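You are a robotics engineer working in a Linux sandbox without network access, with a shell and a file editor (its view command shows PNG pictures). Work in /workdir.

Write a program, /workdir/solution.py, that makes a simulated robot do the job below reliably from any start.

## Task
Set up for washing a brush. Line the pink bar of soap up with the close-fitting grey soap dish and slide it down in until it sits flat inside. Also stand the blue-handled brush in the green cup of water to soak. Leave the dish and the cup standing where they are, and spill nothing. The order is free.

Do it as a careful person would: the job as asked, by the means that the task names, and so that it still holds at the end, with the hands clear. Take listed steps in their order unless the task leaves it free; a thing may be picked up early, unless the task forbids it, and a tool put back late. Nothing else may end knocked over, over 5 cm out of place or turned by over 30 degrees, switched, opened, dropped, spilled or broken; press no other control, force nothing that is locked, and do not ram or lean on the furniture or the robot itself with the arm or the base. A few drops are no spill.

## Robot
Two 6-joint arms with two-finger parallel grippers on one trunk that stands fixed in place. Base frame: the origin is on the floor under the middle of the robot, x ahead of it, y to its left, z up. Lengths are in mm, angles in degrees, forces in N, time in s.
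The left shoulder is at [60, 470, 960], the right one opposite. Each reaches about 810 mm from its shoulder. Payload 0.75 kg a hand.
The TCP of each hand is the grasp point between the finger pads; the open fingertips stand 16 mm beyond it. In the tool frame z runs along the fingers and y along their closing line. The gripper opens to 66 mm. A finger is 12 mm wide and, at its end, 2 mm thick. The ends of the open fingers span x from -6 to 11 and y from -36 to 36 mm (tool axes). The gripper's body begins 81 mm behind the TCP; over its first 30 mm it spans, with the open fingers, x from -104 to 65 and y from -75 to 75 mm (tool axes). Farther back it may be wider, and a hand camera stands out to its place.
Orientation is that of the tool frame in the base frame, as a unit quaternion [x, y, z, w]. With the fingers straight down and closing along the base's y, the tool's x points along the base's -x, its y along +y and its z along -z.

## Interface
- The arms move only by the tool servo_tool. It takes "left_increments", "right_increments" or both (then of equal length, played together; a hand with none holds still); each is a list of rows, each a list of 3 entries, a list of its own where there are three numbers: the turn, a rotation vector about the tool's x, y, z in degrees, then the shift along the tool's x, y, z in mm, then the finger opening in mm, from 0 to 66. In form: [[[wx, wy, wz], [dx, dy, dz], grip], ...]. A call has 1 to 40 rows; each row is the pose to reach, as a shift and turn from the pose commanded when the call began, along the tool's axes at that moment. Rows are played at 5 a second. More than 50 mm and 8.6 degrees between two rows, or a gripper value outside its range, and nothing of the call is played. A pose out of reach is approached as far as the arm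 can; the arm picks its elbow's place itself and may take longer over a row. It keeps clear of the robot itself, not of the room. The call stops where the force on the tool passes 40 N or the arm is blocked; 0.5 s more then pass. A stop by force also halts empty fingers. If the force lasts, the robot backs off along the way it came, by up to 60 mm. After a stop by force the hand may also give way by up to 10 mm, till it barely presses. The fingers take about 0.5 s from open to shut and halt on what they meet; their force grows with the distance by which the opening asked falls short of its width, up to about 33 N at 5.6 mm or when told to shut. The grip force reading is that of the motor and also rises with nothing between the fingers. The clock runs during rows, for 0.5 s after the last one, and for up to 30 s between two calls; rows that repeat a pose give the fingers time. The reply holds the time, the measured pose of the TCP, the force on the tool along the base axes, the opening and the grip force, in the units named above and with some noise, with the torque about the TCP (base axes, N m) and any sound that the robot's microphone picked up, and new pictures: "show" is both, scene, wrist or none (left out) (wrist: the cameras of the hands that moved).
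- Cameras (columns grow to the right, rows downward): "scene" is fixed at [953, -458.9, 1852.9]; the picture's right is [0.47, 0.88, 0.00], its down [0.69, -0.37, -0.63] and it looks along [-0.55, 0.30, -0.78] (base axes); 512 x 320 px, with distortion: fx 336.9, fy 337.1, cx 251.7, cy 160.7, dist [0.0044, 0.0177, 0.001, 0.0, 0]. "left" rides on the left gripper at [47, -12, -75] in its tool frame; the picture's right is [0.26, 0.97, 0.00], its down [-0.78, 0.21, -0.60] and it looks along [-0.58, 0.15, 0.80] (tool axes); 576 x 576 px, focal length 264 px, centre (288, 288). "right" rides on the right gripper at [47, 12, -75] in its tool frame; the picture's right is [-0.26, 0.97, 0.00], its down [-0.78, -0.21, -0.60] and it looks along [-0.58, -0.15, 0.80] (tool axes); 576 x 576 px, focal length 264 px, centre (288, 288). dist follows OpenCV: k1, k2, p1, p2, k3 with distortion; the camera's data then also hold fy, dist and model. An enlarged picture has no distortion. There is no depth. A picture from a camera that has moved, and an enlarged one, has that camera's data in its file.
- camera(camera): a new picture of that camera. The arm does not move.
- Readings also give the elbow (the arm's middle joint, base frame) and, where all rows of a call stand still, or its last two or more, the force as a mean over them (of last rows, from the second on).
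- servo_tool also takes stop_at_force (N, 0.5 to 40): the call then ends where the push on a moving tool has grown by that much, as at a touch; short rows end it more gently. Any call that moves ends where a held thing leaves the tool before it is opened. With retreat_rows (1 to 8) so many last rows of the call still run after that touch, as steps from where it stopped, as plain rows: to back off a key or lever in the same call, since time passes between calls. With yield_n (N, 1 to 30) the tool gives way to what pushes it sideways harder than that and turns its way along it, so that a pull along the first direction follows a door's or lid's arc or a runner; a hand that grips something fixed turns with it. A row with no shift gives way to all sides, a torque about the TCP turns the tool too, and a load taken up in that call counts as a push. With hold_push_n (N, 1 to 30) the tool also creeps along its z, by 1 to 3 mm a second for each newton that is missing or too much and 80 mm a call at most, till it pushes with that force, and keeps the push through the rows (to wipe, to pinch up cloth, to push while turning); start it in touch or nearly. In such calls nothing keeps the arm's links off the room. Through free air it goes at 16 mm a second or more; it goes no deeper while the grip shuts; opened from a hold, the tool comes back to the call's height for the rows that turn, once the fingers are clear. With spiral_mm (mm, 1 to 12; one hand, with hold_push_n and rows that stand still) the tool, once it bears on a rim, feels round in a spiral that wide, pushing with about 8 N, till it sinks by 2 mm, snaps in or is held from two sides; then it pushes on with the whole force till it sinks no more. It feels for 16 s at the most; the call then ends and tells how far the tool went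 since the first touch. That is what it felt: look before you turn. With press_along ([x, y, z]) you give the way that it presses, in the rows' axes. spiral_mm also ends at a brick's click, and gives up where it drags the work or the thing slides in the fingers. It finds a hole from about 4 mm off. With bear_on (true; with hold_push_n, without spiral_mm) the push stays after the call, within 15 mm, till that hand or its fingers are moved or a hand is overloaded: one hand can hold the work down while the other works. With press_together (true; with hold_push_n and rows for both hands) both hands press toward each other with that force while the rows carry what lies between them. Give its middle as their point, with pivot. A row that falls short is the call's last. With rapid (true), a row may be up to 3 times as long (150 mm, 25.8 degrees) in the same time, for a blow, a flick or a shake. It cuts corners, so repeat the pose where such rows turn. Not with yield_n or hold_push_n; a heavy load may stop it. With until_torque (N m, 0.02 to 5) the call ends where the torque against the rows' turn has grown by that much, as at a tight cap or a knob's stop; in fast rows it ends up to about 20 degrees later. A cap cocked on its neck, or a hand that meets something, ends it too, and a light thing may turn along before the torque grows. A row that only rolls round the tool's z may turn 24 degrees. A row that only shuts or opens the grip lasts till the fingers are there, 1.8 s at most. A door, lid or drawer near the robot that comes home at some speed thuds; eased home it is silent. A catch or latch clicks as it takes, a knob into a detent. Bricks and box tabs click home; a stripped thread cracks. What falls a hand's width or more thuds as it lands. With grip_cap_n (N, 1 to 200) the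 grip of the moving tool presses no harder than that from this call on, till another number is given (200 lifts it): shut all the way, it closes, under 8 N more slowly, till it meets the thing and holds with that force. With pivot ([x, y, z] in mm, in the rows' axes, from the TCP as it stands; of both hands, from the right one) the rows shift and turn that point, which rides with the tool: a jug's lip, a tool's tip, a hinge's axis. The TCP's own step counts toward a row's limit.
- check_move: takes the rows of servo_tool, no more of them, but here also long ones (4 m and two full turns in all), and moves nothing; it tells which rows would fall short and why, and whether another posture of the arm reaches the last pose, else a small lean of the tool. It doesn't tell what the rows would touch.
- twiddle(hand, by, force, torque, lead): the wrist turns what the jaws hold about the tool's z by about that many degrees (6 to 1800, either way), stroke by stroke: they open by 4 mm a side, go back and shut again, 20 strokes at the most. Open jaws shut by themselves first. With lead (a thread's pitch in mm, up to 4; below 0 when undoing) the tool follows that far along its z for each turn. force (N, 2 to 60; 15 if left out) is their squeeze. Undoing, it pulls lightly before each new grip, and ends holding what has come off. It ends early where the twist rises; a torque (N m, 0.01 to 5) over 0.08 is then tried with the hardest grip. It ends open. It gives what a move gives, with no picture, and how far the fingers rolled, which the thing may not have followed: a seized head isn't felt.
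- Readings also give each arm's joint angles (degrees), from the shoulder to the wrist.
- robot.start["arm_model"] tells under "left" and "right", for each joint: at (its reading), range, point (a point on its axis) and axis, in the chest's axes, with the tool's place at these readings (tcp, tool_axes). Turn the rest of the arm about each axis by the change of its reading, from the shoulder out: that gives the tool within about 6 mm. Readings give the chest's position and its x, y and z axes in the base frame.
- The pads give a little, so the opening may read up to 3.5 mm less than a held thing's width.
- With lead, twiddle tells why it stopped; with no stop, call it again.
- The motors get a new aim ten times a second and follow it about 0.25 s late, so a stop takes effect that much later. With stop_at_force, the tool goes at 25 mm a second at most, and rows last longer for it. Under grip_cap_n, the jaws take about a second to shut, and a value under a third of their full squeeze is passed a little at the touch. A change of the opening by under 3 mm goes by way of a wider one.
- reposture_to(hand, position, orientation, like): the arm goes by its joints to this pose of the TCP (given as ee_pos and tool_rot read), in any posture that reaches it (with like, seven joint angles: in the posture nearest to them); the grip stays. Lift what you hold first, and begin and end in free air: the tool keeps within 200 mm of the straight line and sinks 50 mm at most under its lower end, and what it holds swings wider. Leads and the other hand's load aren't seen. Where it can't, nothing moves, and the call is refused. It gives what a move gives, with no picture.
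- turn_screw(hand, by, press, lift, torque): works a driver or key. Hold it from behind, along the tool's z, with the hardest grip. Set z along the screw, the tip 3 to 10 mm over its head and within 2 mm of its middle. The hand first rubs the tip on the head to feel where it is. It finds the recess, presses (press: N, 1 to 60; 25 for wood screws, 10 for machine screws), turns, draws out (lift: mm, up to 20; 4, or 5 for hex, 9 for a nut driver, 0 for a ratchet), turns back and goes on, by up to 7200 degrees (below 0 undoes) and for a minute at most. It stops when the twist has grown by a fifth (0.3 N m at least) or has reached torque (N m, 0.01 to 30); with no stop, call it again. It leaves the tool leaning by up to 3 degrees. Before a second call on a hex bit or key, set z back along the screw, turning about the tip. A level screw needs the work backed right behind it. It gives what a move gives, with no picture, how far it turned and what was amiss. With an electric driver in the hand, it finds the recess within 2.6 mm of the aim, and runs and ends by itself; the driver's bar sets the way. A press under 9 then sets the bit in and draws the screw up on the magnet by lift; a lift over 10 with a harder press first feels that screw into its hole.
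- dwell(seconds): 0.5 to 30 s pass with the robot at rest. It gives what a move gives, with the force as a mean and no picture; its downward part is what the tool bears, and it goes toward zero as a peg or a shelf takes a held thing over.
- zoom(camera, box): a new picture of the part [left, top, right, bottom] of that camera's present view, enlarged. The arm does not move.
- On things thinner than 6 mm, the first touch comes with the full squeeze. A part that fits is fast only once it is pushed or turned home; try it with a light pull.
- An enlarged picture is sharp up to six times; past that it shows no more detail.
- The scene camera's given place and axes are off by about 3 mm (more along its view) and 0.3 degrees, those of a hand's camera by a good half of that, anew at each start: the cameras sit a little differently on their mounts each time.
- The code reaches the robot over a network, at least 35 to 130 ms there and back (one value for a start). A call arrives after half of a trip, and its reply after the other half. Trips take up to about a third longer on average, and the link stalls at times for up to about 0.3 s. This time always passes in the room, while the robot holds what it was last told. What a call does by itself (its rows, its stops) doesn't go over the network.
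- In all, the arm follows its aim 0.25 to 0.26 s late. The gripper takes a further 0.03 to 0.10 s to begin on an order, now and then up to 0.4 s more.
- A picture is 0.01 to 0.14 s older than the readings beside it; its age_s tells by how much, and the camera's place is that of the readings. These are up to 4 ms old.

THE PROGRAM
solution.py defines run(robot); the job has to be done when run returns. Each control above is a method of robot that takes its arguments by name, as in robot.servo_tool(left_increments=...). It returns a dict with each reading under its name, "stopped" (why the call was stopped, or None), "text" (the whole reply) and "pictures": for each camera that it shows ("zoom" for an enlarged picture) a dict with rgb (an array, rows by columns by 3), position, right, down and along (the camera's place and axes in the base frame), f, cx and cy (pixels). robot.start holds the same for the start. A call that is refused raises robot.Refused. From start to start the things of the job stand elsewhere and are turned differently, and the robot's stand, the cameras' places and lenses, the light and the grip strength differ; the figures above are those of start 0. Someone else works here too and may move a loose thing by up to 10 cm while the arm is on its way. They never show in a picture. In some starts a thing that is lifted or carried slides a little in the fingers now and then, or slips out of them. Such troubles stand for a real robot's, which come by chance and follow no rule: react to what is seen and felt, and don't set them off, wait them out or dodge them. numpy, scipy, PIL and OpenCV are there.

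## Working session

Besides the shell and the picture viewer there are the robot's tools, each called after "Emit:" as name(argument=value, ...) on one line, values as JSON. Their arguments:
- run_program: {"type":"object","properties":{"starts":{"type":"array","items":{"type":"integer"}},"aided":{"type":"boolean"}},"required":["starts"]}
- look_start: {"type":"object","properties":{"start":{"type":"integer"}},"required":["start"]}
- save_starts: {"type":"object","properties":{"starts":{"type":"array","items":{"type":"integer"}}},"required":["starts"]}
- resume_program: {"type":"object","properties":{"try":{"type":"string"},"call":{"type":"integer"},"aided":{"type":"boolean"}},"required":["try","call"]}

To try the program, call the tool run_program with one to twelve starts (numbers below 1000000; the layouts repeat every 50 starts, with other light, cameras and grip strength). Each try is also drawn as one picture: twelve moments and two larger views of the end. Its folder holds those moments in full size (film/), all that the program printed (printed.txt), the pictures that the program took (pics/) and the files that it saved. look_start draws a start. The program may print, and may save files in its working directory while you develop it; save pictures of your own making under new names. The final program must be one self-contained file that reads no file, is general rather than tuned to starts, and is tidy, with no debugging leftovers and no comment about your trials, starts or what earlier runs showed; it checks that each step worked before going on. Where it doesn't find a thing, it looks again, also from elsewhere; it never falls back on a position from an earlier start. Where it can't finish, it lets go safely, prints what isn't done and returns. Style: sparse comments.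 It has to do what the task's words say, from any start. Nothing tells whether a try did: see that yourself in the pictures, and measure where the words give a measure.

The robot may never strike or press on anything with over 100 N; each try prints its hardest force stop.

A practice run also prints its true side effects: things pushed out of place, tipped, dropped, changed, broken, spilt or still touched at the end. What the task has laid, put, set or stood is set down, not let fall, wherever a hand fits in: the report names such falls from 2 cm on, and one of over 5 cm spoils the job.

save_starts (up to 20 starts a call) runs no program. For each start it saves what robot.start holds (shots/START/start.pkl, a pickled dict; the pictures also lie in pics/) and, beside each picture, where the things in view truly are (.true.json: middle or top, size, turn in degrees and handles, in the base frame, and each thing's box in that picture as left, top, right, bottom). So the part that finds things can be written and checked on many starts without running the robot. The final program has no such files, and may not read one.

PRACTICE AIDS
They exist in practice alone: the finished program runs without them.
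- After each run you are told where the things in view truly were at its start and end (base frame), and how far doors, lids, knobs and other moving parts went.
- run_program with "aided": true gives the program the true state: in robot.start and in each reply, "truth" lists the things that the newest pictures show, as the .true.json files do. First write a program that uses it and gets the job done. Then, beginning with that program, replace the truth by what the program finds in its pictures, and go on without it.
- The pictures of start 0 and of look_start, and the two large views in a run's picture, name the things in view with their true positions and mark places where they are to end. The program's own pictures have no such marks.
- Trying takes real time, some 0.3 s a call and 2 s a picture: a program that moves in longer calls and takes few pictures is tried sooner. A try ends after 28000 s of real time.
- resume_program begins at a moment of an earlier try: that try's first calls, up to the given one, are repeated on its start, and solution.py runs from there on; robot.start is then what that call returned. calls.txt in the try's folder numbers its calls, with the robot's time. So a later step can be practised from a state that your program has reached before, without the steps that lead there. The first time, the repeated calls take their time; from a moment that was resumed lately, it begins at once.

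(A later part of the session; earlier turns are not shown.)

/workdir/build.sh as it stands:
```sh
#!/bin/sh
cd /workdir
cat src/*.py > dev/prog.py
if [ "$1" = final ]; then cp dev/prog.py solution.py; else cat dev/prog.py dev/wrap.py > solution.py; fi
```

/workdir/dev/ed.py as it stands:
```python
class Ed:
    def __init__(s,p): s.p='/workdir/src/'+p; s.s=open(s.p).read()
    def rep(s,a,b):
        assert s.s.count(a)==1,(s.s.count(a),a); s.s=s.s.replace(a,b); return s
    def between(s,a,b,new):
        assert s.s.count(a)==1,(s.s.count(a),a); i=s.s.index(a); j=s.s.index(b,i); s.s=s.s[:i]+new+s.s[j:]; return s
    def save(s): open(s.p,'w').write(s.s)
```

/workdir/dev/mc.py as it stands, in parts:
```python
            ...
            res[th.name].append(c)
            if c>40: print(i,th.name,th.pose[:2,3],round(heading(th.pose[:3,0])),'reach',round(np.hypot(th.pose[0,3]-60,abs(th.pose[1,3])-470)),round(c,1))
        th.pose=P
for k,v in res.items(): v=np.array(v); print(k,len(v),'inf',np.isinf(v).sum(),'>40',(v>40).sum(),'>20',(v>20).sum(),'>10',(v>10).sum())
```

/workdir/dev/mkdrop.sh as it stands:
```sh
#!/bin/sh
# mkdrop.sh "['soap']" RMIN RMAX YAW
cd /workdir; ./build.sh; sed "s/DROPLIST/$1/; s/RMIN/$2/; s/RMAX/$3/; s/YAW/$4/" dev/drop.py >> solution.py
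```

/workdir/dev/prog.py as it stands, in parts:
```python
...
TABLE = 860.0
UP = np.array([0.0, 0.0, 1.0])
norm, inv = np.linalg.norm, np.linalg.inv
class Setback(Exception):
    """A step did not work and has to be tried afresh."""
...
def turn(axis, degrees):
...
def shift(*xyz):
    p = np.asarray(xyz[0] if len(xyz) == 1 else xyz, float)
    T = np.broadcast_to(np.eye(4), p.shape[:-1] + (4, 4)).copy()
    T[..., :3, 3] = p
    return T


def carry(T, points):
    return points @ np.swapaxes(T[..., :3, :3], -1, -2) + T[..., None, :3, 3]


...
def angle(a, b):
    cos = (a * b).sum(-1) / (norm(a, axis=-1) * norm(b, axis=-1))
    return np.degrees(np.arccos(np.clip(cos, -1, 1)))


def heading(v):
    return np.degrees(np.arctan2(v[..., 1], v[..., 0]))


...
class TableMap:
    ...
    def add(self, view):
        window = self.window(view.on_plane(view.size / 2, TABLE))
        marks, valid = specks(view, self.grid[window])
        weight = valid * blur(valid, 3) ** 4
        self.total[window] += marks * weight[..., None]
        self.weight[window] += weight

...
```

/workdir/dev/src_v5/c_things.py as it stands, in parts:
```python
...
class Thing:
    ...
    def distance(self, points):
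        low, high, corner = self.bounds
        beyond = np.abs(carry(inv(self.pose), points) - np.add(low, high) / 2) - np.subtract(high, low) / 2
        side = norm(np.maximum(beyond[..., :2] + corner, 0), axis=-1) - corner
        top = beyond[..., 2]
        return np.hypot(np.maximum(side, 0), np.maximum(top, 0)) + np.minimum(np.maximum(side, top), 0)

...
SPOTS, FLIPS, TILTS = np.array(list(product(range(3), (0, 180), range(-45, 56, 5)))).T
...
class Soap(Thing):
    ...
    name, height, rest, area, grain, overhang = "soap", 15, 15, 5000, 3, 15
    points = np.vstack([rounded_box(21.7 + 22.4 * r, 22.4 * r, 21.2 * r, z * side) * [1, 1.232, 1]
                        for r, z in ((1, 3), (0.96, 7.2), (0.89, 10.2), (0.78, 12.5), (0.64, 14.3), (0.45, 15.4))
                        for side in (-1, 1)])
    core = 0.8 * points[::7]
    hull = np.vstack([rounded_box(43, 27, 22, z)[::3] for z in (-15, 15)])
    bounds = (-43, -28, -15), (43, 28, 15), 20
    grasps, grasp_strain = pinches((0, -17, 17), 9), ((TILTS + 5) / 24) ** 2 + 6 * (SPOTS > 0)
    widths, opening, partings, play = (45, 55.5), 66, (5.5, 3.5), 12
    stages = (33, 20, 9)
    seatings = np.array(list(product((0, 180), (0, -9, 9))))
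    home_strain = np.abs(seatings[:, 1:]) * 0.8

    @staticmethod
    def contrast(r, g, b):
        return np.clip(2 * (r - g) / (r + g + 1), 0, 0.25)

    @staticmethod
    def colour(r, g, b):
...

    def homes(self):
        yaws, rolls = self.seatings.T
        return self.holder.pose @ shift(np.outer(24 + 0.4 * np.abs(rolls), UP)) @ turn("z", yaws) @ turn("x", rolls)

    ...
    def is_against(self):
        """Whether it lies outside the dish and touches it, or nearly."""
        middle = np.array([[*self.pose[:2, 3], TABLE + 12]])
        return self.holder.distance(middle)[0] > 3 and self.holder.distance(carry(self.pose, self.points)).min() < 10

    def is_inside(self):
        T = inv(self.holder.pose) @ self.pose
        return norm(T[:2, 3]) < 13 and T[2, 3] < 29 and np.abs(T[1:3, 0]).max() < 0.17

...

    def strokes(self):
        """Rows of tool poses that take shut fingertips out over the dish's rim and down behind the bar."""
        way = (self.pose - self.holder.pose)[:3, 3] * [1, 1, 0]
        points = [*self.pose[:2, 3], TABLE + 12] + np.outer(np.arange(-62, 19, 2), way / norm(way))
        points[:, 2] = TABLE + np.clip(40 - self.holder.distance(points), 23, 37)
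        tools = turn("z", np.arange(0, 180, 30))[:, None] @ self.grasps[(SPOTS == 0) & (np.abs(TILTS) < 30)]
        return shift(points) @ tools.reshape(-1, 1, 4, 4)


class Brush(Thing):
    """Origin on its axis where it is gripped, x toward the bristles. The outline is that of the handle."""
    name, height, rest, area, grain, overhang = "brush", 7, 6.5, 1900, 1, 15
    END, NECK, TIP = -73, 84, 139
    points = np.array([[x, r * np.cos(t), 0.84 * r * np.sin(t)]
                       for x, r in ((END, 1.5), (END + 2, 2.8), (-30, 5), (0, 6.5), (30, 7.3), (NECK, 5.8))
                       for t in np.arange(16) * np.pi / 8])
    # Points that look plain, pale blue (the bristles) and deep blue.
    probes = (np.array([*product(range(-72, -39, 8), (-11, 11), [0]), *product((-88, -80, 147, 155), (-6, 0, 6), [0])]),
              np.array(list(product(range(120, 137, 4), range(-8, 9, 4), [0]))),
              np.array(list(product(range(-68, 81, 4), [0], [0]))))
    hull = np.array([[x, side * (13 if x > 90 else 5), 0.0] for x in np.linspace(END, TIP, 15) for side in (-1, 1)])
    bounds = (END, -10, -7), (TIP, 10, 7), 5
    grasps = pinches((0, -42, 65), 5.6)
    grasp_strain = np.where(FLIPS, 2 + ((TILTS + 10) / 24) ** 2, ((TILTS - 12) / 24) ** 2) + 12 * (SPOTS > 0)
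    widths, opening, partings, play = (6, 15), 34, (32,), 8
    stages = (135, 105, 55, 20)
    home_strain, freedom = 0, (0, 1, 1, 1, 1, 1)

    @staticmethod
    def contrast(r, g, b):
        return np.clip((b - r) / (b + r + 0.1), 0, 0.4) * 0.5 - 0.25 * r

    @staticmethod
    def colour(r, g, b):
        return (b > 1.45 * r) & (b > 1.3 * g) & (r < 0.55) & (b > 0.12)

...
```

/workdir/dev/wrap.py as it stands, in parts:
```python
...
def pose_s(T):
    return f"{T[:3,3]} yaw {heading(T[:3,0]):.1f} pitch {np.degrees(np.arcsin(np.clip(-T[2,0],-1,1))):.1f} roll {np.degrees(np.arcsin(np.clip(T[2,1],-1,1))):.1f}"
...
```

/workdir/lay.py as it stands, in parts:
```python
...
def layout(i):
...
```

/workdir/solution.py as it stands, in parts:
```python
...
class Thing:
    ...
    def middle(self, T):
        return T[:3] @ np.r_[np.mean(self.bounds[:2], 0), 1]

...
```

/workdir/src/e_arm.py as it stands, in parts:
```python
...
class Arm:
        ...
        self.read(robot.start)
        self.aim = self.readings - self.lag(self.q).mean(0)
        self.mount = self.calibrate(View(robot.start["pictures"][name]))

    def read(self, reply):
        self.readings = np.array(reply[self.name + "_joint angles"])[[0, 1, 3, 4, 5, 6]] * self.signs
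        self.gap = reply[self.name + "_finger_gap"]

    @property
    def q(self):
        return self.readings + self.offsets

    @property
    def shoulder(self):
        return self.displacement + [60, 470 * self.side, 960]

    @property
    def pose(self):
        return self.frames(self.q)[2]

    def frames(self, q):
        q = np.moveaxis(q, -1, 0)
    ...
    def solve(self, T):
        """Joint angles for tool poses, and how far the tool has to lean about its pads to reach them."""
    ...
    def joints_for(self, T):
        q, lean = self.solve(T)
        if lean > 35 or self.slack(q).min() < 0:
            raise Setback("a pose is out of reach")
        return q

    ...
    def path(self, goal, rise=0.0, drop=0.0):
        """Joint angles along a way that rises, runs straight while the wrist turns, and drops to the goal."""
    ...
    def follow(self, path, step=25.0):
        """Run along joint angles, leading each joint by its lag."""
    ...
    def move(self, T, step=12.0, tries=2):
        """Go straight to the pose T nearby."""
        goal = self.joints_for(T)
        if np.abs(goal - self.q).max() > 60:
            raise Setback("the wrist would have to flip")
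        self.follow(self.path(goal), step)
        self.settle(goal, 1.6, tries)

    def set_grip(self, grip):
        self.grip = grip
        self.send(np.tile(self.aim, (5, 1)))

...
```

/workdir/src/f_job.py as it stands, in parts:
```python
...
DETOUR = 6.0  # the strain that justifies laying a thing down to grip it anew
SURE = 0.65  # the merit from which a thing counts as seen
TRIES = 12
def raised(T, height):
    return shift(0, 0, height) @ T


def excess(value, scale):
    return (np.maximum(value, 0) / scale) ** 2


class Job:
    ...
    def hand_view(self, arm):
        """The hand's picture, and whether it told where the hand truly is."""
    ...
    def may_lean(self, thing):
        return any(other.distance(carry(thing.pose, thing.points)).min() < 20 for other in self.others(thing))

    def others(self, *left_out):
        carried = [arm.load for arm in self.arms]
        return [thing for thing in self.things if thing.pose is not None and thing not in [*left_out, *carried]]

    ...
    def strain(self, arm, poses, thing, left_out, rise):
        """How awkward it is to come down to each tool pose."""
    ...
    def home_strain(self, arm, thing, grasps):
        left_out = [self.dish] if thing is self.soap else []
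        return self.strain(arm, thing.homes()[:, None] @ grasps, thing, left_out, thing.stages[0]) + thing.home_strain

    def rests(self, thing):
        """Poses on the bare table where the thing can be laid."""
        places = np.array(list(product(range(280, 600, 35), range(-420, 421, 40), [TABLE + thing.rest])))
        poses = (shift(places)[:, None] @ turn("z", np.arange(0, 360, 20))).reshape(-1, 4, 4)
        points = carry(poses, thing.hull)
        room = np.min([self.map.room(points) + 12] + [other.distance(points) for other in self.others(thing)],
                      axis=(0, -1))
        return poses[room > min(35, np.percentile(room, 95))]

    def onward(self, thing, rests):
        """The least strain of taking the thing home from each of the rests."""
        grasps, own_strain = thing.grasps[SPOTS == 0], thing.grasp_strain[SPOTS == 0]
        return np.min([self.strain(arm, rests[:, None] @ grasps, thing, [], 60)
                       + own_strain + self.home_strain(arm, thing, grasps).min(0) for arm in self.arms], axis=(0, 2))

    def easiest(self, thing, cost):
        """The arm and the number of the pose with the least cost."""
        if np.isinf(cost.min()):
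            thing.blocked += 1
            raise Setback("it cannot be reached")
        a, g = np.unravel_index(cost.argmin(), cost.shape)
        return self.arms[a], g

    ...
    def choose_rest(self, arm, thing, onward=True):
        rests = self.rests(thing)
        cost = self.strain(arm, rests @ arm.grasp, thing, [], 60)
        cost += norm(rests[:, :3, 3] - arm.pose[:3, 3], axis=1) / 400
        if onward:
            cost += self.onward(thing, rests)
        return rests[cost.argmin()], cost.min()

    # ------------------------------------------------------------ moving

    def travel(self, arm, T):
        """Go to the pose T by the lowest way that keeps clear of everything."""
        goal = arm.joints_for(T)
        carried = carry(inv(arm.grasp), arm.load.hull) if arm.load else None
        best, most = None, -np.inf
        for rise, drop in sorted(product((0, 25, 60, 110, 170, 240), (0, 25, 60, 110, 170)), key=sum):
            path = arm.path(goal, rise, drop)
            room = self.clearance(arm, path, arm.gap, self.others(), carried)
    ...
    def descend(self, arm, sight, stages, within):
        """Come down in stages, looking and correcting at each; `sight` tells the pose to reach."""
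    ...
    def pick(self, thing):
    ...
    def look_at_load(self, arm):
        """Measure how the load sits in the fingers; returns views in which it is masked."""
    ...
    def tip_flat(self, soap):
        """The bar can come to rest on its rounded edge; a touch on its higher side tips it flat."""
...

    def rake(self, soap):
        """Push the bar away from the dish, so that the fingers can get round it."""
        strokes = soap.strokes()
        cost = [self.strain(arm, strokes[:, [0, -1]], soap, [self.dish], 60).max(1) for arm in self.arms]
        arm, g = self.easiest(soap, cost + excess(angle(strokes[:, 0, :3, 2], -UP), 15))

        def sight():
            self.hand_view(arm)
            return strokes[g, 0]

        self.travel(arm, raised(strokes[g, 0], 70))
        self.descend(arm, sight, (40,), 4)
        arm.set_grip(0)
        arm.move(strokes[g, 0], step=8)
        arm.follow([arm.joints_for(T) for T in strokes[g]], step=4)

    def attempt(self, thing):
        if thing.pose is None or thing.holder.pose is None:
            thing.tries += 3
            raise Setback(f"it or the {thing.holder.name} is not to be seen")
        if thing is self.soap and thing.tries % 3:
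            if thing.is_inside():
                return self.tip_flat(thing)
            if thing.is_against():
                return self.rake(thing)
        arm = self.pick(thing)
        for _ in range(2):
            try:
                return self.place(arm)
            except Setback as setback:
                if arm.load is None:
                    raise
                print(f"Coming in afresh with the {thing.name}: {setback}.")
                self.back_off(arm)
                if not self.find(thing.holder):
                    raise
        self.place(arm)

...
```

```bash
cd /workdir && cat > /tmp/e2.py <<'EOF'
import sys; sys.path.insert(0,'dev')
from ed import Ed
e=Ed('c_things.py')
e.between('''
    def strokes(self):''','''

class Brush(Thing):''','')
e.rep('''    widths, opening, partings, play = (45, 55.5), 66, (5.5, 3.5), 12
    stages = (33, 20, 9)
''','''    widths, opening, partings, play = (45, 55.5), 66, (5.5, 3.5), 12
    stages, pushes = (33, 20, 9), np.arange(0, 360, 15)
''')
e.rep('''    stages = (135, 105, 55, 20)
''','''    stages, pushes = (135, 105, 55, 20), np.array([-90, 90])
''')
e.save()
e=Ed('f_job.py')
e.between('''    def rests(self, thing):''','''    def onward(''','''    def room(self, thing, poses):
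        return np.min([other.distance(carry(poses, thing.hull)) for other in self.others(thing)], axis=(0, -1))

    def rests(self, thing):
        """Poses on the bare table where the thing can be laid."""
        places = np.array(list(product(range(280, 600, 35), range(-420, 421, 40), [TABLE + thing.rest])))
        poses = (shift(places)[:, None] @ turn("z", np.arange(0, 360, 20))).reshape(-1, 4, 4)
        room = np.minimum(self.room(thing, poses), self.map.room(carry(poses, thing.hull)).min(1) + 12)
        return poses[room > min(35, np.percentile(room, 95))]

''')
e.rep('''    # ------------------------------------------------------------ moving
''','''    def choose_stroke(self, thing):
        """Tool poses that take shut fingertips behind the thing and push it to where it is nearer and has more room."""
        ways = turn("z", heading(thing.pose[:3, 0]) + thing.pushes)[:, :3, 0]
        ends = shift(PUSH * ways) @ thing.pose
        far = np.min([norm(ends[:, :3, 3] - arm.shoulder, axis=1) for arm in self.arms], 0)
        way = ways[(excess(far - 540, 25) + excess(50 - self.room(thing, ends), 8)).argmin()]
        behind = (thing.hull @ thing.pose[:3, :3].T @ way).min()
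        run = np.linspace(behind - (32 if self.may_lean(thing) else 9), behind + PUSH, 40)
        points = [*thing.pose[:2, 3], TABLE + 12] + np.outer(run, way)
        points[:, 2] = TABLE + np.clip(40 - thing.holder.distance(points), 1.5 * thing.rest, 37)
        tools = (turn("z", np.arange(0, 180, 15))[:, None] @ thing.grasps[SPOTS == 0]).reshape(-1, 4, 4)
        strokes = shift(points) @ tools[:, None]
        cost = [self.strain(arm, strokes[:, [0, -1]], thing, thing.passable, 60).max(1) for arm in self.arms]
        arm, g = self.easiest(thing, cost + excess(angle(tools[:, :3, 2], -UP), 15))
        return arm, strokes[g]

    # ------------------------------------------------------------ moving
''')
e.between('''    def rake(self, soap):''','''        arm = self.pick(thing)''','''    def rake(self, thing):
        def sight():
            self.hand_view(arm)
            return stroke[0]

        arm, stroke = self.choose_stroke(thing)
        thing.blocked = min(thing.blocked, 1)
        self.travel(arm, raised(stroke[0], 70))
        self.descend(arm, sight, (40,), 4)
        arm.set_grip(0)
        arm.move(stroke[0], step=8)
        arm.follow([arm.joints_for(T) for T in stroke], step=4)

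    def attempt(self, thing):
        if thing.pose is None or thing.holder.pose is None:
            thing.tries += 3
            raise Setback(f"it or the {thing.holder.name} is not to be seen")
        if thing.tries % 3:
            if thing is self.soap and thing.is_inside():
                return self.tip_flat(thing)
            if thing is self.soap and thing.is_against() or thing.blocked > 1:
                return self.rake(thing)
''')
e.rep('''        left_out = [self.dish] if thing is self.soap else []
        return self.strain(arm, thing.homes()[:, None] @ grasps, thing, left_out, thing.stages[0]) + thing.home_strain
''','''        poses = thing.homes()[:, None] @ grasps
        return self.strain(arm, poses, thing, thing.passable, thing.stages[0]) + thing.home_strain
''')
e.rep('''SURE = 0.65''','''PUSH = 46.0  # how far a thing is pushed when the fingers cannot get at it
SURE = 0.65''')
e.save()
e=Ed('c_things.py')
e.rep('''    def homes(self):
        yaws, rolls''','''    @property
    def passable(self):
        return [self.holder]

    def homes(self):
        yaws, rolls''')
e.rep('''    home_strain, freedom = 0, (0, 1, 1, 1, 1, 1)
''','''    home_strain, freedom, passable = 0, (0, 1, 1, 1, 1, 1), ()
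''')
e.save()
EOF
python /tmp/e2.py && ./build.sh && python - <<'EOF'
s=open('dev/mc.py').read()
s=s.replace("""            if c>40: print(i,th.name,th.pose[:2,3],round(heading(th.pose[:3,0])),'reach',round(np.hypot(th.pose[0,3]-60,abs(th.pose[1,3])-470)),round(c,1))
""","""            if np.isinf(c):
                t0=time.time()
                try:
                    arm,st=J.choose_stroke(th); way=(st[-1]-st[0])[:3,3]; way/=norm(way); Q=th.pose; th.pose=shift(PUSH*way*[1,1,0])@Q
                    c2=min((J.strain(a,th.pose@th.grasps,th,[],70)+th.grasp_strain).min() for a in J.arms); th.pose=Q
                    msg=f'{arm.name} tilt {angle(st[0,:3,2],-UP):.0f} lean {arm.solve(st[0])[1]:.0f} way {heading(way):.0f} then {c2:.1f}'
                except Setback as e: msg=str(e)
                print(i,th.name,th.pose[:2,3],round(heading(th.pose[:3,0])),'reach',round(np.hypot(th.pose[0,3]-60,abs(th.pose[1,3])-470)),msg,round(time.time()-t0,1))
""")
open('dev/mc2.py','w').write(s)
EOF
python dev/mc2.py; sed -n '/def touches/,/^class Brush/p' src/c_things.py
```

```text
0 brush [635.  94.] -103 reach 687 left tilt 35 lean 3 way 167 then 8.7 0.0
0 brush [630. 123.] -105 reach 667 left tilt 30 lean 3 way 165 then 5.4 0.0
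11 soap [ 686. -347.] -72 reach 638 right tilt 30 lean 0 way -162 then 3.5 0.1
35 soap [638. -89.] -33 reach 693 right tilt 45 lean 0 way -123 then 12.6 0.0
41 soap [ 609. -133.] -66 reach 644 right tilt 30 lean 3 way -141 then 5.0 0.0
41 soap [ 648. -216.] -65 reach 640 right tilt 30 lean 0 way -155 then 5.3 0.1
48 soap [ 675. -182.] -56 reach 679 right tilt 40 lean 2 way -146 then 19.9 0.0
48 soap [ 684. -173.] -46 reach 691 right tilt 45 lean 0 way -136 then 16.2 0.0
48 soap [ 688. -239.] -78 reach 669 right tilt 40 lean 0 way -153 then 15.5 0.0
48 soap [ 683. -248.] -75 reach 662 right tilt 35 lean 1 way -165 then 13.5 0.0
48 soap [ 714. -243.] -69 reach 692 right tilt 45 lean 1 way -159 then inf 0.0
48 soap [ 683. -207.] -72 reach 676 right tilt 40 lean 1 way -162 then 21.7 0.0
48 soap [ 691. -194.] -53 reach 689 right tilt 45 lean 2 way -158 then 21.2 0.0
48 brush [667. 114.] 85 reach 703 left tilt 45 lean 7 way 175 then 47.2 0.0
48 brush [638.  71.] 87 reach 702 left tilt 40 lean 3 way 177 then 16.0 0.0
48 brush [644. 129.] 87 reach 676 left tilt 45 lean 0 way -3 then inf 0.0
48 brush [677. 102.] 96 reach 718 left tilt 45 lean 5 way -174 then 25.3 0.0
48 brush [691.  90.] 116 reach 736 left tilt 50 lean 6 way -154 then 16.3 0.0
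48 brush [652. 129.] 90 reach 684 left tilt 30 lean 0 way 0 then inf 0.0
48 brush [674.  78.] 103 reach 728 left tilt 50 lean 1 way -167 then 19.2 0.0
soap 1000 inf 11 >40 12 >20 14 >10 25
brush 1000 inf 9 >40 13 >20 25 >10 52
    def touches(self):
        """Tool poses at which shut fingertips bear on the bar's higher side once it lies flat."""
        flat = shift(*self.pose[:2, 3], TABLE + 24) @ turn("z", heading(self.pose[:3, 0]))
        return flat @ shift(0, 19 * np.sign(self.pose[2, 1]), 19) @ self.grasps[SPOTS == 0]


class Brush(Thing):
```

```bash
cd /workdir && cat > /tmp/e3.py <<'EOF'
import sys; sys.path.insert(0,'dev')
from ed import Ed
e=Ed('f_job.py')
e.rep('''        way = ways[(excess(far - 540, 25) + excess(50 - self.room(thing, ends), 8)).argmin()]
''','''        room = self.room(thing, ends)
        way = ways[(np.maximum(far, 560) / 3 + excess(40 - room, 8) + excess(-room, 2)).argmin()]
''')
e.save()
EOF
python /tmp/e3.py && ./build.sh && python dev/mc2.py | grep brush
cat > dev/far.py <<'EOF'


# ================= DEV ONLY: lays the thing far out, to practise drawing it in
KIND = 'KINDNAME'
_place = Job.place; DONE = set()
def place(s, arm):
    th = arm.load
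    if th.name in DONE or th.name != KIND: return _place(s, arm)
    DONE.add(th.name)
    s.look_at_load(arm)
    raise Setback('unused')
_grasp = Job.choose_grasp; PUSHES = [0]
def choose_grasp(s, th):
    far = min(norm((th.pose[:3, 3] - a.shoulder)[:2]) for a in s.arms)
    if PUSHES[0] < 2: th.blocked += 1; raise Setback(f'pretend unreachable at {far:.0f}')
    return _grasp(s, th)
Job.choose_grasp = choose_grasp
_rake = Job.rake
def rake(s, th):
    PUSHES[0] += 1
    all_ways = th.pushes
    if PUSHES[0] == 1:  # outward first
        arm = min(s.arms, key=lambda a: norm(th.pose[:3, 3] - a.shoulder))
        out = heading(th.pose[:3, 3] - arm.shoulder) - heading(th.pose[:3, 0])
        th.pushes = all_ways[[np.abs((all_ways - out + 180) % 360 - 180).argmin()]]
    print('PUSH', PUSHES[0], 'from', pose_s(th.pose)[:38])
    try: _rake(s, th)
    finally: th.pushes = all_ways
Job.rake = rake
_survey = Job.survey
def survey(s):
    left = [t for t in _survey(s) if t.name == KIND]
    if PUSHES[0] >= 2:
        print('END at', [pose_s(t.pose)[:38] for t in left]); return []
    return left
Job.survey = survey
EOF
python - <<'EOF'
import sys; sys.path.insert(0,'/workdir')
from lay import layout
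import numpy as np
for n in ('soap','brush'):
    r=[]
    for i in range(50):
        p,y=layout(i)[n]; v=np.array([p[0]-60,p[1]-470*np.sign(p[1])]); rad=np.degrees(np.arctan2(v[1],v[0]))
        r.append((round(np.hypot(*v)),i,round(abs((y-rad+90)%180-90))))
    print(n,[x for x in sorted(r,reverse=True) if x[2]>45][:10])
EOF
```

```text
0 brush [635.  94.] -103 reach 687 left tilt 35 lean 3 way 167 then 8.7 0.0
0 brush [630. 123.] -105 reach 667 left tilt 30 lean 3 way 165 then 5.4 0.1
48 brush [667. 114.] 85 reach 703 left tilt 45 lean 7 way 175 then 47.2 0.0
48 brush [638.  71.] 87 reach 702 left tilt 40 lean 3 way 177 then 16.0 0.0
48 brush [644. 129.] 87 reach 676 left tilt 45 lean 0 way -3 then inf 0.0
48 brush [677. 102.] 96 reach 718 left tilt 45 lean 5 way -174 then 25.3 0.0
48 brush [691.  90.] 116 reach 736 left tilt 50 lean 6 way -154 then 16.3 0.0
48 brush [652. 129.] 90 reach 684 left tilt 45 lean 8 way -180 then 30.6 0.0
48 brush [674.  78.] 103 reach 728 left tilt 50 lean 1 way -167 then 19.2 0.0
brush 1000 inf 9 >40 13 >20 25 >10 52
soap [(625, 48, 84), (594, 43, 48), (582, 33, 47), (560, 23, 54), (558, 22, 62), (556, 41, 72), (540, 11, 69), (539, 49, 70), (537, 36, 58), (535, 0, 65)]
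brush [(675, 0, 83), (620, 30, 62), (613, 11, 54), (613, 9, 65), (611, 2, 58), (585, 29, 57), (578, 1, 56), (551, 15, 75), (537, 37, 86), (529, 20, 77)]
```

```bash
cd /workdir && python - <<'EOF'
s=open('dev/far.py').read()
i=s.index('_place = Job.place'); j=s.index('_grasp = Job')
s=s[:i]+s[j:]
s=s.replace("KIND = 'KINDNAME'","KINDS = {}").replace("t.name == KIND","t.name == ('soap' if s.dish.pose[0,3] and KIND(s) else 'brush')")
s+='''
def KIND(s):
    return KINDNAME
'''
open('dev/far.py','w').write(s)
EOF
./build.sh; sed 's/KINDNAME/True/' dev/far.py >> solution.py; python -c "import solution"
```

```text
(no output)
```

Emit:
run_program(starts=[48,43,33,23,41], aided=true)

```text
start 48: the program ran to its end; ended at 92 s after 94 calls; force stops 0; side effects: none; picture: runs/029_start48/film.png
truly, at the start (base frame, mm): brush soap middle [626.0, -204.0, 875.0], turned -59.0 degrees; soap dish top [600.0, -70.0, 870.0], turned 0.0 degrees; blue flat brush middle [586.0, 94.0, 866.0], turned 102.0 degrees; mixing cup middle [556.0, 247.0, 910.0], turned 107.0 degrees; blue flat brush bristles middle [564.0, 197.0, 864.0], turned to 0.4 degrees (shut 0.0, open 55.0); soap dish middle [600.0, -70.0, 872.0], turned 0.0 degrees
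truly, at the end (base frame, mm): brush soap middle [630.0, -199.0, 875.0], turned -59.0 degrees; soap dish top [600.0, -70.0, 870.0], turned 0.0 degrees; blue flat brush middle [586.0, 94.0, 866.0], turned 102.0 degrees; mixing cup middle [556.0, 247.0, 910.0], turned 107.0 degrees
truly, parts that move: blue flat brush bristles turns from 0 (shut) to 55 (open) degrees: 0.4 at the start, 0.4 to 0.4 on the way, 0.4 at the end; wide flat brush bristles turns from 0 (shut) to 55 (open) degrees: 0.6 at the start, 0.6 to 0.6 on the way, 0.6 at the end; mist bottle button slides from 0 (shut) to 6 (open) mm: -0 at the start, -0 to -0 on the way, -0 at the end
Setback with the soap: pretend unreachable at 624.
Setback with the soap: pretend unreachable at 624.
Setback with the soap: pretend unreachable at 624.
PUSH 1 from [ 622.6 -200.8  875.0] yaw 122.4 pitch
Setback with the soap: pretend unreachable at 678.
Setback with the soap: pretend unreachable at 678.
PUSH 2 from [ 669.9 -171.3  875.0] yaw 120.7 pitch
END at ['[ 626.4 -196.2  875.0] yaw 121.6 pitch']
Done: the soap lies in the dish and the brush stands in the cup.
cpu 11 calls 94

start 43: the program ran to its end; ended at 87 s after 90 calls; force stops 0; side effects: none; picture: runs/029_start43/film.png
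truly, at the start (base frame, mm): brush soap middle [507.0, -79.0, 875.0], turned 173.0 degrees; soap dish top [382.0, -97.0, 870.0], turned -1.0 degrees; blue flat brush middle [447.0, 122.0, 866.0], turned 171.0 degrees; mixing cup middle [446.0, 306.0, 910.0], turned 95.0 degrees; blue flat brush bristles middle [343.0, 138.0, 864.0], turned to 0.4 degrees (shut 0.0, open 55.0); soap dish middle [382.0, -97.0, 872.0], turned -1.0 degrees; wide flat brush middle [620.0, -448.0, 866.0], turned 83.0 degrees
truly, at the end (base frame, mm): brush soap middle [528.0, -168.0, 875.0], turned 153.0 degrees; soap dish top [382.0, -97.0, 870.0], turned -1.0 degrees; blue flat brush middle [447.0, 122.0, 866.0], turned 171.0 degrees; mixing cup middle [446.0, 306.0, 910.0], turned 95.0 degrees; wide flat brush middle [620.0, -448.0, 866.0], turned 83.0 degrees; blue flat brush bristles middle [343.0, 138.0, 864.0], turned to 0.4 degrees (shut 0.0, open 55.0)
truly, parts that move: blue flat brush bristles turns from 0 (shut) to 55 (open) degrees: 0.4 at the start, 0.4 to 0.4 on the way, 0.4 at the end; wide flat brush bristles turns from 0 (shut) to 55 (open) degrees: 0.6 at the start, 0.6 to 0.6 on the way, 0.6 at the end; mist bottle button slides from 0 (shut) to 6 (open) mm: -0 at the start, -0 to -0 on the way, -0 at the end
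Setback with the soap: pretend unreachable at 593.
Setback with the soap: pretend unreachable at 593.
Setback with the soap: pretend unreachable at 593.
PUSH 1 from [507.5 -80.6 875.0] yaw -6.2 pitch -0.
Setback with the soap: pretend unreachable at 597.
Setback with the soap: pretend unreachable at 597.
PUSH 2 from [ 549.8 -130.0  875.0] yaw 163.0 pitch
END at ['[ 528.6 -169.5  875.0] yaw 152.9 pitch']
Done: the soap lies in the dish and the brush stands in the cup.
cpu 10 calls 90

start 33: the program ran to its end; ended at 91 s after 93 calls; force stops 0; side effects: none; picture: runs/029_start33/film.png
truly, at the start (base frame, mm): brush soap middle [586.0, -222.0, 875.0], turned 72.0 degrees; soap dish top [556.0, -34.0, 870.0], turned 97.0 degrees; blue flat brush middle [438.0, 176.0, 866.0], turned -90.0 degrees; mixing cup middle [615.0, 182.0, 910.0], turned -112.0 degrees; blue flat brush bristles middle [438.0, 71.0, 864.0], turned to 0.4 degrees (shut 0.0, open 55.0); soap dish middle [556.0, -34.0, 872.0], turned 97.0 degrees
truly, at the end (base frame, mm): brush soap middle [579.0, -239.0, 875.0], turned 99.0 degrees; soap dish top [556.0, -34.0, 870.0], turned 97.0 degrees; blue flat brush middle [438.0, 176.0, 866.0], turned -90.0 degrees; mixing cup middle [615.0, 182.0, 910.0], turned -112.0 degrees
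truly, parts that move: blue flat brush bristles turns from 0 (shut) to 55 (open) degrees: 0.4 at the start, 0.4 to 0.4 on the way, 0.4 at the end; wide flat brush bristles turns from 0 (shut) to 55 (open) degrees: 0.6 at the start, 0.6 to 0.6 on the way, 0.6 at the end; mist bottle button slides from 0 (shut) to 6 (open) mm: -0 at the start, -0 to -0 on the way, -0 at the end
Setback with the soap: pretend unreachable at 584.
Setback with the soap: pretend unreachable at 584.
Setback with the soap: pretend unreachable at 584.
PUSH 1 from [ 588.3 -220.7  875.0] yaw 72.1 pitch 
Setback with the soap: pretend unreachable at 619.
Setback with the soap: pretend unreachable at 619.
PUSH 2 from [ 625.2 -218.6  875.0] yaw 91.4 pitch 
END at ['[ 581.1 -237.3  875.0] yaw 98.6 pitch ']
Done: the soap lies in the dish and the brush stands in the cup.
cpu 11 calls 93

start 23: the program ran to its end; ended at 94 s after 95 calls; force stops 0; side effects: none; picture: runs/029_start23/film.png
truly, at the start (base frame, mm): brush soap middle [615.0, -394.0, 875.0], turned -46.0 degrees; soap dish top [504.0, 21.0, 870.0], turned -25.0 degrees; blue flat brush middle [484.0, 148.0, 866.0], turned 170.0 degrees; mixing cup middle [613.0, 383.0, 910.0], turned 146.0 degrees; blue flat brush bristles middle [381.0, 167.0, 864.0], turned to 0.4 degrees (shut 0.0, open 55.0); soap dish middle [504.0, 21.0, 872.0], turned -25.0 degrees
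truly, at the end (base frame, mm): brush soap middle [574.0, -311.0, 875.0], turned -43.0 degrees; soap dish top [504.0, 21.0, 870.0], turned -25.0 degrees; blue flat brush middle [484.0, 148.0, 866.0], turned 170.0 degrees; mixing cup middle [613.0, 383.0, 910.0], turned 146.0 degrees; blue flat brush bristles middle [381.0, 167.0, 864.0], turned to 0.4 degrees (shut 0.0, open 55.0)
truly, parts that move: blue flat brush bristles turns from 0 (shut) to 55 (open) degrees: 0.4 at the start, 0.4 to 0.4 on the way, 0.4 at the end; wide flat brush bristles turns from 0 (shut) to 55 (open) degrees: 0.6 at the start, 0.6 to 0.6 on the way, 0.6 at the end
Setback with the soap: pretend unreachable at 559.
Setback with the soap: pretend unreachable at 559.
Setback with the soap: pretend unreachable at 559.
PUSH 1 from [ 616.5 -390.0  875.0] yaw 134.4 pitch
Setback with the soap: pretend unreachable at 575.
Setback with the soap: pretend unreachable at 575.
PUSH 2 from [ 619.0 -332.2  875.0] yaw 132.5 pitch
END at ['[ 575.6 -307.8  875.0] yaw 137.8 pitch']
Done: the soap lies in the dish and the brush stands in the cup.
cpu 10 calls 95

start 41: the program ran to its end; ended at 85 s after 91 calls; force stops 0; side effects: none; picture: runs/029_start41/film.png
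truly, at the start (base frame, mm): brush soap middle [550.0, -207.0, 875.0], turned -80.0 degrees; soap dish top [469.0, -46.0, 870.0], turned 108.0 degrees; blue flat brush middle [353.0, 148.0, 866.0], turned -86.0 degrees; mixing cup middle [449.0, 352.0, 910.0], turned -27.0 degrees; blue flat brush bristles middle [361.0, 44.0, 864.0], turned to 0.4 degrees (shut 0.0, open 55.0); soap dish middle [469.0, -46.0, 872.0], turned 108.0 degrees; wide flat brush middle [620.0, -498.0, 866.0], turned 83.0 degrees
truly, at the end (base frame, mm): brush soap middle [550.0, -211.0, 875.0], turned -68.0 degrees; soap dish top [469.0, -46.0, 870.0], turned 108.0 degrees; blue flat brush middle [353.0, 148.0, 866.0], turned -86.0 degrees; mixing cup middle [449.0, 352.0, 910.0], turned -27.0 degrees; wide flat brush middle [620.0, -498.0, 866.0], turned 83.0 degrees
truly, parts that move: blue flat brush bristles turns from 0 (shut) to 55 (open) degrees: 0.4 at the start, 0.4 to 0.4 on the way, 0.4 at the end; wide flat brush bristles turns from 0 (shut) to 55 (open) degrees: 0.6 at the start, 0.6 to 0.6 on the way, 0.6 at the end; mist bottle button slides from 0 (shut) to 6 (open) mm: -0 at the start, -0 to -0 on the way, -0 at the end
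Setback with the soap: pretend unreachable at 555.
Setback with the soap: pretend unreachable at 555.
Setback with the soap: pretend unreachable at 555.
PUSH 1 from [ 552.2 -213.1  875.0] yaw 100.1 pitch
Setback with the soap: pretend unreachable at 606.
Setback with the soap: pretend unreachable at 606.
PUSH 2 from [ 598.6 -199.9  875.0] yaw 100.7 pitch
END at ['[ 552.8 -216.4  875.0] yaw 111.3 pitch']
Done: the soap lies in the dish and the brush stands in the cup.
cpu 10 calls 91
```

```bash
cd /workdir && ./build.sh; sed 's/KINDNAME/False/' dev/far.py >> solution.py; python -c "import solution"
```

```text
(no output)
```

Emit:
run_program(starts=[30,9,2,29,1], aided=true)

```text
start 30: the program ran to its end; ended at 93 s after 94 calls; force stops 0; side effects: none; picture: runs/030_start30/film.png
truly, at the start (base frame, mm): brush soap middle [534.0, -445.0, 875.0], turned -164.0 degrees; soap dish top [496.0, -157.0, 870.0], turned -146.0 degrees; blue flat brush middle [504.0, 37.0, 866.0], turned -106.0 degrees; mixing cup middle [552.0, 312.0, 910.0], turned 108.0 degrees; soap dish middle [496.0, -157.0, 872.0], turned -146.0 degrees; blue flat brush bristles middle [475.0, -64.0, 864.0], turned to 0.4 degrees (shut 0.0, open 55.0)
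truly, at the end (base frame, mm): brush soap middle [534.0, -445.0, 875.0], turned -164.0 degrees; soap dish top [496.0, -157.0, 870.0], turned -146.0 degrees; blue flat brush middle [507.0, 30.0, 866.0], turned -94.0 degrees; mixing cup middle [552.0, 312.0, 910.0], turned 108.0 degrees
truly, parts that move: blue flat brush bristles turns from 0 (shut) to 55 (open) degrees: 0.4 at the start, 0.4 to 0.4 on the way, 0.4 at the end
Setback with the brush: pretend unreachable at 610.
Setback with the brush: pretend unreachable at 610.
Setback with the brush: pretend unreachable at 610.
PUSH 1 from [499.3  47.3 866.5] yaw -105.6 pitch -
Setback with the brush: pretend unreachable at 649.
Setback with the brush: pretend unreachable at 649.
PUSH 2 from [534.1  22.6 866.5] yaw -152.3 pitch -
END at ['[498.6  40.5 866.5] yaw -92.8 pitch -0']
Done: the soap lies in the dish and the brush stands in the cup.
cpu 12 calls 94

start 9: the program ran to its end; ended at 89 s after 92 calls; force stops 0; side effects: none; picture: runs/030_start9/film.png
truly, at the start (base frame, mm): brush soap middle [457.0, -349.0, 875.0], turned 163.0 degrees; soap dish top [428.0, -146.0, 870.0], turned -169.0 degrees; blue flat brush middle [468.0, -13.0, 866.0], turned 163.0 degrees; mixing cup middle [507.0, 128.0, 910.0], turned -130.0 degrees; soap dish middle [428.0, -146.0, 872.0], turned -169.0 degrees; blue flat brush bristles middle [368.0, 18.0, 864.0], turned to 0.4 degrees (shut 0.0, open 55.0)
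truly, at the end (base frame, mm): brush soap middle [457.0, -349.0, 875.0], turned 163.0 degrees; soap dish top [428.0, -146.0, 870.0], turned -169.0 degrees; blue flat brush middle [420.0, 48.0, 866.0], turned -147.0 degrees; mixing cup middle [507.0, 129.0, 910.0], turned -131.0 degrees
truly, parts that move: blue flat brush bristles turns from 0 (shut) to 55 (open) degrees: 0.4 at the start, 0.3 to 0.4 on the way, 0.4 at the end; wide flat brush bristles turns from 0 (shut) to 55 (open) degrees: 0.6 at the start, 0.6 to 0.6 on the way, 0.6 at the end
Setback with the brush: pretend unreachable at 627.
Setback with the brush: pretend unreachable at 627.
Setback with the brush: pretend unreachable at 627.
PUSH 1 from [484.3 -21.8 866.5] yaw 161.7 pitch -0
Setback with the brush: pretend unreachable at 607.
Setback with the brush: pretend unreachable at 607.
PUSH 2 from [473.1  24.8 866.5] yaw -138.7 pitch -
END at ['[431.9  55.0 866.5] yaw -147.0 pitch -']
Done: the soap lies in the dish and the brush stands in the cup.
cpu 12 calls 92

start 2: the program ran to its end; ended at 99 s after 91 calls; force stops 0; side effects: none; picture: runs/030_start2/film.png
truly, at the start (base frame, mm): brush soap middle [457.0, -263.0, 875.0], turned 29.0 degrees; soap dish top [529.0, -86.0, 870.0], turned -139.0 degrees; blue flat brush middle [487.0, 33.0, 866.0], turned -168.0 degrees; mixing cup middle [520.0, 174.0, 910.0], turned -138.0 degrees; blue flat brush bristles middle [384.0, 11.0, 864.0], turned to 0.4 degrees (shut 0.0, open 55.0); soap dish middle [529.0, -86.0, 872.0], turned -139.0 degrees
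truly, at the end (base frame, mm): brush soap middle [457.0, -263.0, 875.0], turned 29.0 degrees; soap dish top [529.0, -86.0, 870.0], turned -139.0 degrees; blue flat brush middle [508.0, 68.0, 866.0], turned 152.0 degrees; mixing cup middle [520.0, 174.0, 910.0], turned -138.0 degrees
truly, parts that move: blue flat brush bristles turns from 0 (shut) to 55 (open) degrees: 0.4 at the start, 0.3 to 0.4 on the way, 0.3 at the end; wide flat brush bristles turns from 0 (shut) to 55 (open) degrees: 0.6 at the start, 0.6 to 0.6 on the way, 0.6 at the end
Setback with the brush: pretend unreachable at 623.
Setback with the brush: pretend unreachable at 623.
Setback with the brush: pretend unreachable at 623.
PUSH 1 from [505.6  34.9 866.5] yaw -168.7 pitch -
Setback with the brush: pretend unreachable at 577.
Setback with the brush: pretend unreachable at 577.
PUSH 2 from [510.9 102.2 866.5] yaw -143.5 pitch -
END at ['[525.1  56.7 866.5] yaw 150.9 pitch -0']
Done: the soap lies in the dish and the brush stands in the cup.
cpu 11 calls 91

start 29: the program ran to its end; ended at 91 s after 94 calls; force stops 0; side effects: none; picture: runs/030_start29/film.png
truly, at the start (base frame, mm): brush soap middle [416.0, -266.0, 875.0], turned 72.0 degrees; soap dish top [543.0, 95.0, 870.0], turned -50.0 degrees; blue flat brush middle [413.0, 4.0, 866.0], turned 70.0 degrees; mixing cup middle [501.0, 389.0, 910.0], turned -4.0 degrees; blue flat brush bristles middle [447.0, 103.0, 864.0], turned to 0.4 degrees (shut 0.0, open 55.0); soap dish middle [543.0, 95.0, 872.0], turned -50.0 degrees
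truly, at the end (base frame, mm): brush soap middle [416.0, -266.0, 875.0], turned 72.0 degrees; soap dish top [543.0, 95.0, 870.0], turned -50.0 degrees; blue flat brush middle [418.0, -3.0, 866.0], turned 67.0 degrees; mixing cup middle [501.0, 389.0, 910.0], turned -4.0 degrees
truly, parts that move: blue flat brush bristles turns from 0 (shut) to 55 (open) degrees: 0.4 at the start, 0.4 to 0.4 on the way, 0.4 at the end; wide flat brush bristles turns from 0 (shut) to 55 (open) degrees: 0.6 at the start, 0.6 to 0.6 on the way, 0.6 at the end
Setback with the brush: pretend unreachable at 573.
Setback with the brush: pretend unreachable at 574.
Setback with the brush: pretend unreachable at 574.
PUSH 1 from [398.7  -5.5 866.5] yaw 70.0 pitch -0.
Setback with the brush: pretend unreachable at 609.
Setback with the brush: pretend unreachable at 609.
PUSH 2 from [446.2   0.1 866.5] yaw 128.4 pitch -0
END at ['[402.8 -12.5 866.5] yaw 66.4 pitch -0.']
Done: the soap lies in the dish and the brush stands in the cup.
cpu 11 calls 94

start 1: the program ran to its end; ended at 85 s after 93 calls; force stops 0; side effects: none; picture: runs/030_start1/film.png
truly, at the start (base frame, mm): brush soap middle [563.0, -288.0, 875.0], turned -6.0 degrees; soap dish top [538.0, -132.0, 870.0], turned -61.0 degrees; blue flat brush middle [400.0, -2.0, 866.0], turned -70.0 degrees; mixing cup middle [472.0, 303.0, 910.0], turned -165.0 degrees; blue flat brush bristles middle [437.0, -100.0, 864.0], turned to 0.4 degrees (shut 0.0, open 55.0); soap dish middle [538.0, -132.0, 872.0], turned -61.0 degrees
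truly, at the end (base frame, mm): brush soap middle [563.0, -288.0, 875.0], turned -6.0 degrees; soap dish top [538.0, -132.0, 870.0], turned -61.0 degrees; blue flat brush middle [413.0, 1.0, 866.0], turned -78.0 degrees; mixing cup middle [472.0, 303.0, 910.0], turned -165.0 degrees
truly, parts that move: blue flat brush bristles turns from 0 (shut) to 55 (open) degrees: 0.4 at the start, 0.3 to 0.4 on the way, 0.4 at the end
Setback with the brush: pretend unreachable at 565.
Setback with the brush: pretend unreachable at 565.
Setback with the brush: pretend unreachable at 565.
PUSH 1 from [388.7   9.9 866.5] yaw -69.2 pitch -0
Setback with the brush: pretend unreachable at 587.
Setback with the brush: pretend unreachable at 587.
PUSH 2 from [429.2   9.9 866.5] yaw -116.1 pitch -
END at ['[403.2  19.1 866.5] yaw -77.7 pitch -0']
Done: the soap lies in the dish and the brush stands in the cup.
cpu 12 calls 93
```

```bash
cd /workdir && python - <<'EOF'
import sys; sys.path.insert(0,'dev')
from ed import Ed
Ed('f_job.py').rep("points = [*thing.pose[:2, 3], TABLE + 12] + np.outer(run, way)","points = [*thing.middle(thing.pose)[:2], TABLE + 12] + np.outer(run, way)").save()
EOF
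./build.sh; sed 's/KINDNAME/False/' dev/far.py >> solution.py; python -c "import solution"
```

```text
(no output)
```

Emit:
run_program(starts=[30,29,0], aided=true)

```text
start 30: the program ran to its end; ended at 88 s after 95 calls; force stops 0; side effects: none; picture: runs/031_start30/film.png
truly, at the start (base frame, mm): brush soap middle [534.0, -445.0, 875.0], turned -164.0 degrees; soap dish top [496.0, -157.0, 870.0], turned -146.0 degrees; blue flat brush middle [504.0, 37.0, 866.0], turned -106.0 degrees; mixing cup middle [552.0, 312.0, 910.0], turned 108.0 degrees; soap dish middle [496.0, -157.0, 872.0], turned -146.0 degrees; blue flat brush bristles middle [475.0, -64.0, 864.0], turned to 0.4 degrees (shut 0.0, open 55.0)
truly, at the end (base frame, mm): brush soap middle [534.0, -445.0, 875.0], turned -164.0 degrees; soap dish top [496.0, -157.0, 870.0], turned -146.0 degrees; blue flat brush middle [532.0, 72.0, 866.0], turned -81.0 degrees; mixing cup middle [552.0, 312.0, 910.0], turned 108.0 degrees
truly, parts that move: blue flat brush bristles turns from 0 (shut) to 55 (open) degrees: 0.4 at the start, 0.3 to 0.4 on the way, 0.4 at the end
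Setback with the brush: pretend unreachable at 610.
Setback with the brush: pretend unreachable at 610.
Setback with the brush: pretend unreachable at 610.
PUSH 1 from [499.3  47.3 866.5] yaw -105.6 pitch -
Setback with the brush: pretend unreachable at 666.
Setback with the brush: pretend unreachable at 666.
PUSH 2 from [587.7  60.0 866.5] yaw -132.0 pitch -
END at ['[519.9  82.6 866.5] yaw -80.4 pitch -0']
Done: the soap lies in the dish and the brush stands in the cup.
cpu 11 calls 95

start 29: the program ran to its end; ended at 92 s after 94 calls; force stops 0; side effects: none; picture: runs/031_start29/film.png
truly, at the start (base frame, mm): brush soap middle [416.0, -266.0, 875.0], turned 72.0 degrees; soap dish top [543.0, 95.0, 870.0], turned -50.0 degrees; blue flat brush middle [413.0, 4.0, 866.0], turned 70.0 degrees; mixing cup middle [501.0, 389.0, 910.0], turned -4.0 degrees; blue flat brush bristles middle [447.0, 103.0, 864.0], turned to 0.4 degrees (shut 0.0, open 55.0); soap dish middle [543.0, 95.0, 872.0], turned -50.0 degrees
truly, at the end (base frame, mm): brush soap middle [416.0, -266.0, 875.0], turned 72.0 degrees; soap dish top [543.0, 95.0, 870.0], turned -50.0 degrees; blue flat brush middle [415.0, -16.0, 866.0], turned 89.0 degrees; mixing cup middle [501.0, 389.0, 910.0], turned -4.0 degrees
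truly, parts that move: blue flat brush bristles turns from 0 (shut) to 55 (open) degrees: 0.4 at the start, 0.3 to 0.4 on the way, 0.4 at the end; wide flat brush bristles turns from 0 (shut) to 55 (open) degrees: 0.6 at the start, 0.6 to 0.6 on the way, 0.6 at the end
Setback with the brush: pretend unreachable at 574.
Setback with the brush: pretend unreachable at 575.
Setback with the brush: pretend unreachable at 575.
PUSH 1 from [398.7  -5.5 866.5] yaw 70.0 pitch -0.
Setback with the brush: pretend unreachable at 625.
Setback with the brush: pretend unreachable at 625.
PUSH 2 from [470.9   0.4 866.5] yaw 123.6 pitch -0
END at ['[406.9 -26.4 866.5] yaw 88.1 pitch -0.']
Done: the soap lies in the dish and the brush stands in the cup.
cpu 11 calls 94

start 0: the program ran to its end; ended at 95 s after 96 calls; force stops 0; side effects: none; picture: runs/031_start0/film.png
truly, at the start (base frame, mm): brush soap middle [555.0, -266.0, 875.0], turned -43.0 degrees; soap dish top [416.0, -173.0, 870.0], turned 48.0 degrees; blue flat brush middle [566.0, 24.0, 866.0], turned -124.0 degrees; mixing cup middle [578.0, 333.0, 910.0], turned -23.0 degrees; blue flat brush bristles middle [507.0, -63.0, 864.0], turned to 0.4 degrees (shut 0.0, open 55.0); soap dish middle [416.0, -173.0, 872.0], turned 48.0 degrees
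truly, at the end (base frame, mm): brush soap middle [555.0, -266.0, 875.0], turned -43.0 degrees; soap dish top [416.0, -173.0, 870.0], turned 48.0 degrees; blue flat brush middle [576.0, 26.0, 866.0], turned -142.0 degrees; mixing cup middle [578.0, 333.0, 910.0], turned -23.0 degrees; soap dish middle [416.0, -173.0, 872.0], turned 48.0 degrees
truly, parts that move: blue flat brush bristles turns from 0 (shut) to 55 (open) degrees: 0.4 at the start, 0.3 to 0.4 on the way, 0.4 at the end; wide flat brush bristles turns from 0 (shut) to 55 (open) degrees: 0.6 at the start, 0.6 to 0.6 on the way, 0.6 at the end
Setback with the brush: pretend unreachable at 677.
Setback with the brush: pretend unreachable at 677.
Setback with the brush: pretend unreachable at 677.
PUSH 1 from [580.0  36.9 866.5] yaw -123.6 pitch -
Setback with the brush: pretend unreachable at 738.
Setback with the brush: pretend unreachable at 738.
PUSH 2 from [630.1  -9.6 866.5] yaw -153.5 pitch -
END at ['[594.9  34.5 866.5] yaw -141.4 pitch -']
Done: the soap lies in the dish and the brush stands in the cup.
cpu 11 calls 96
```

```bash
cd /workdir && grep -h "^DROP" runs/026_*/dev.txt runs/027_*/dev.txt; ls -d runs/026* runs/027* | tr '\n' ' '; dev/mkdrop.sh "['soap']" 30 66 30
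```

```text
DROP soap [-69.3 -36.9  55.0] yaw 170.9 pitch -0.0
DROP soap [ -6.1 -65.8  55.0] yaw 10.6 pitch -0.0 
DROP soap [-77.0  11.0  55.0] yaw -166.4 pitch -0.
DROP soap [-46.5  49.0  55.0] yaw -177.6 pitch -0.
DROP soap [-71.5 -23.6  55.0] yaw -175.3 pitch -0.
DROP soap [-38.3  72.7  55.0] yaw 7.5 pitch -0.0 r
DROP soap [-32.3 -16.9  55.0] yaw -61.4 pitch -0.0
DROP soap [-26.7 -43.2  55.0] yaw -11.9 pitch -0.0
DROP soap [-56.6   7.6  55.0] yaw 24.8 pitch -0.0 
DROP soap [ 18.1 -47.0  55.0] yaw 142.3 pitch -0.0
DROP soap [-12.6  23.9  55.0] yaw 25.5 pitch -0.0 
DROP soap [-45.5 -18.5  55.0] yaw 27.8 pitch -0.0 
DROP soap [-84.7  15.2  55.0] yaw -16.6 pitch -0.0
DROP soap [22.3 23.6 55.0] yaw -129.0 pitch -0.0 r
DROP soap [-62.1 -27.2  55.0] yaw -162.0 pitch -0.
DROP soap [ -2.5 -38.4  55.0] yaw -134.5 pitch -0.
runs/026_start19 runs/026_start2 runs/026_start24 runs/026_start28 runs/026_start34 runs/026_start7 runs/027_start101 runs/027_start103 runs/027_start105 runs/027_start109 runs/027_start110 runs/027_start114 runs/027_start116 runs/027_start118 runs/027_start120 runs/027_start122 runs/027_start126 runs/027_start131 
```

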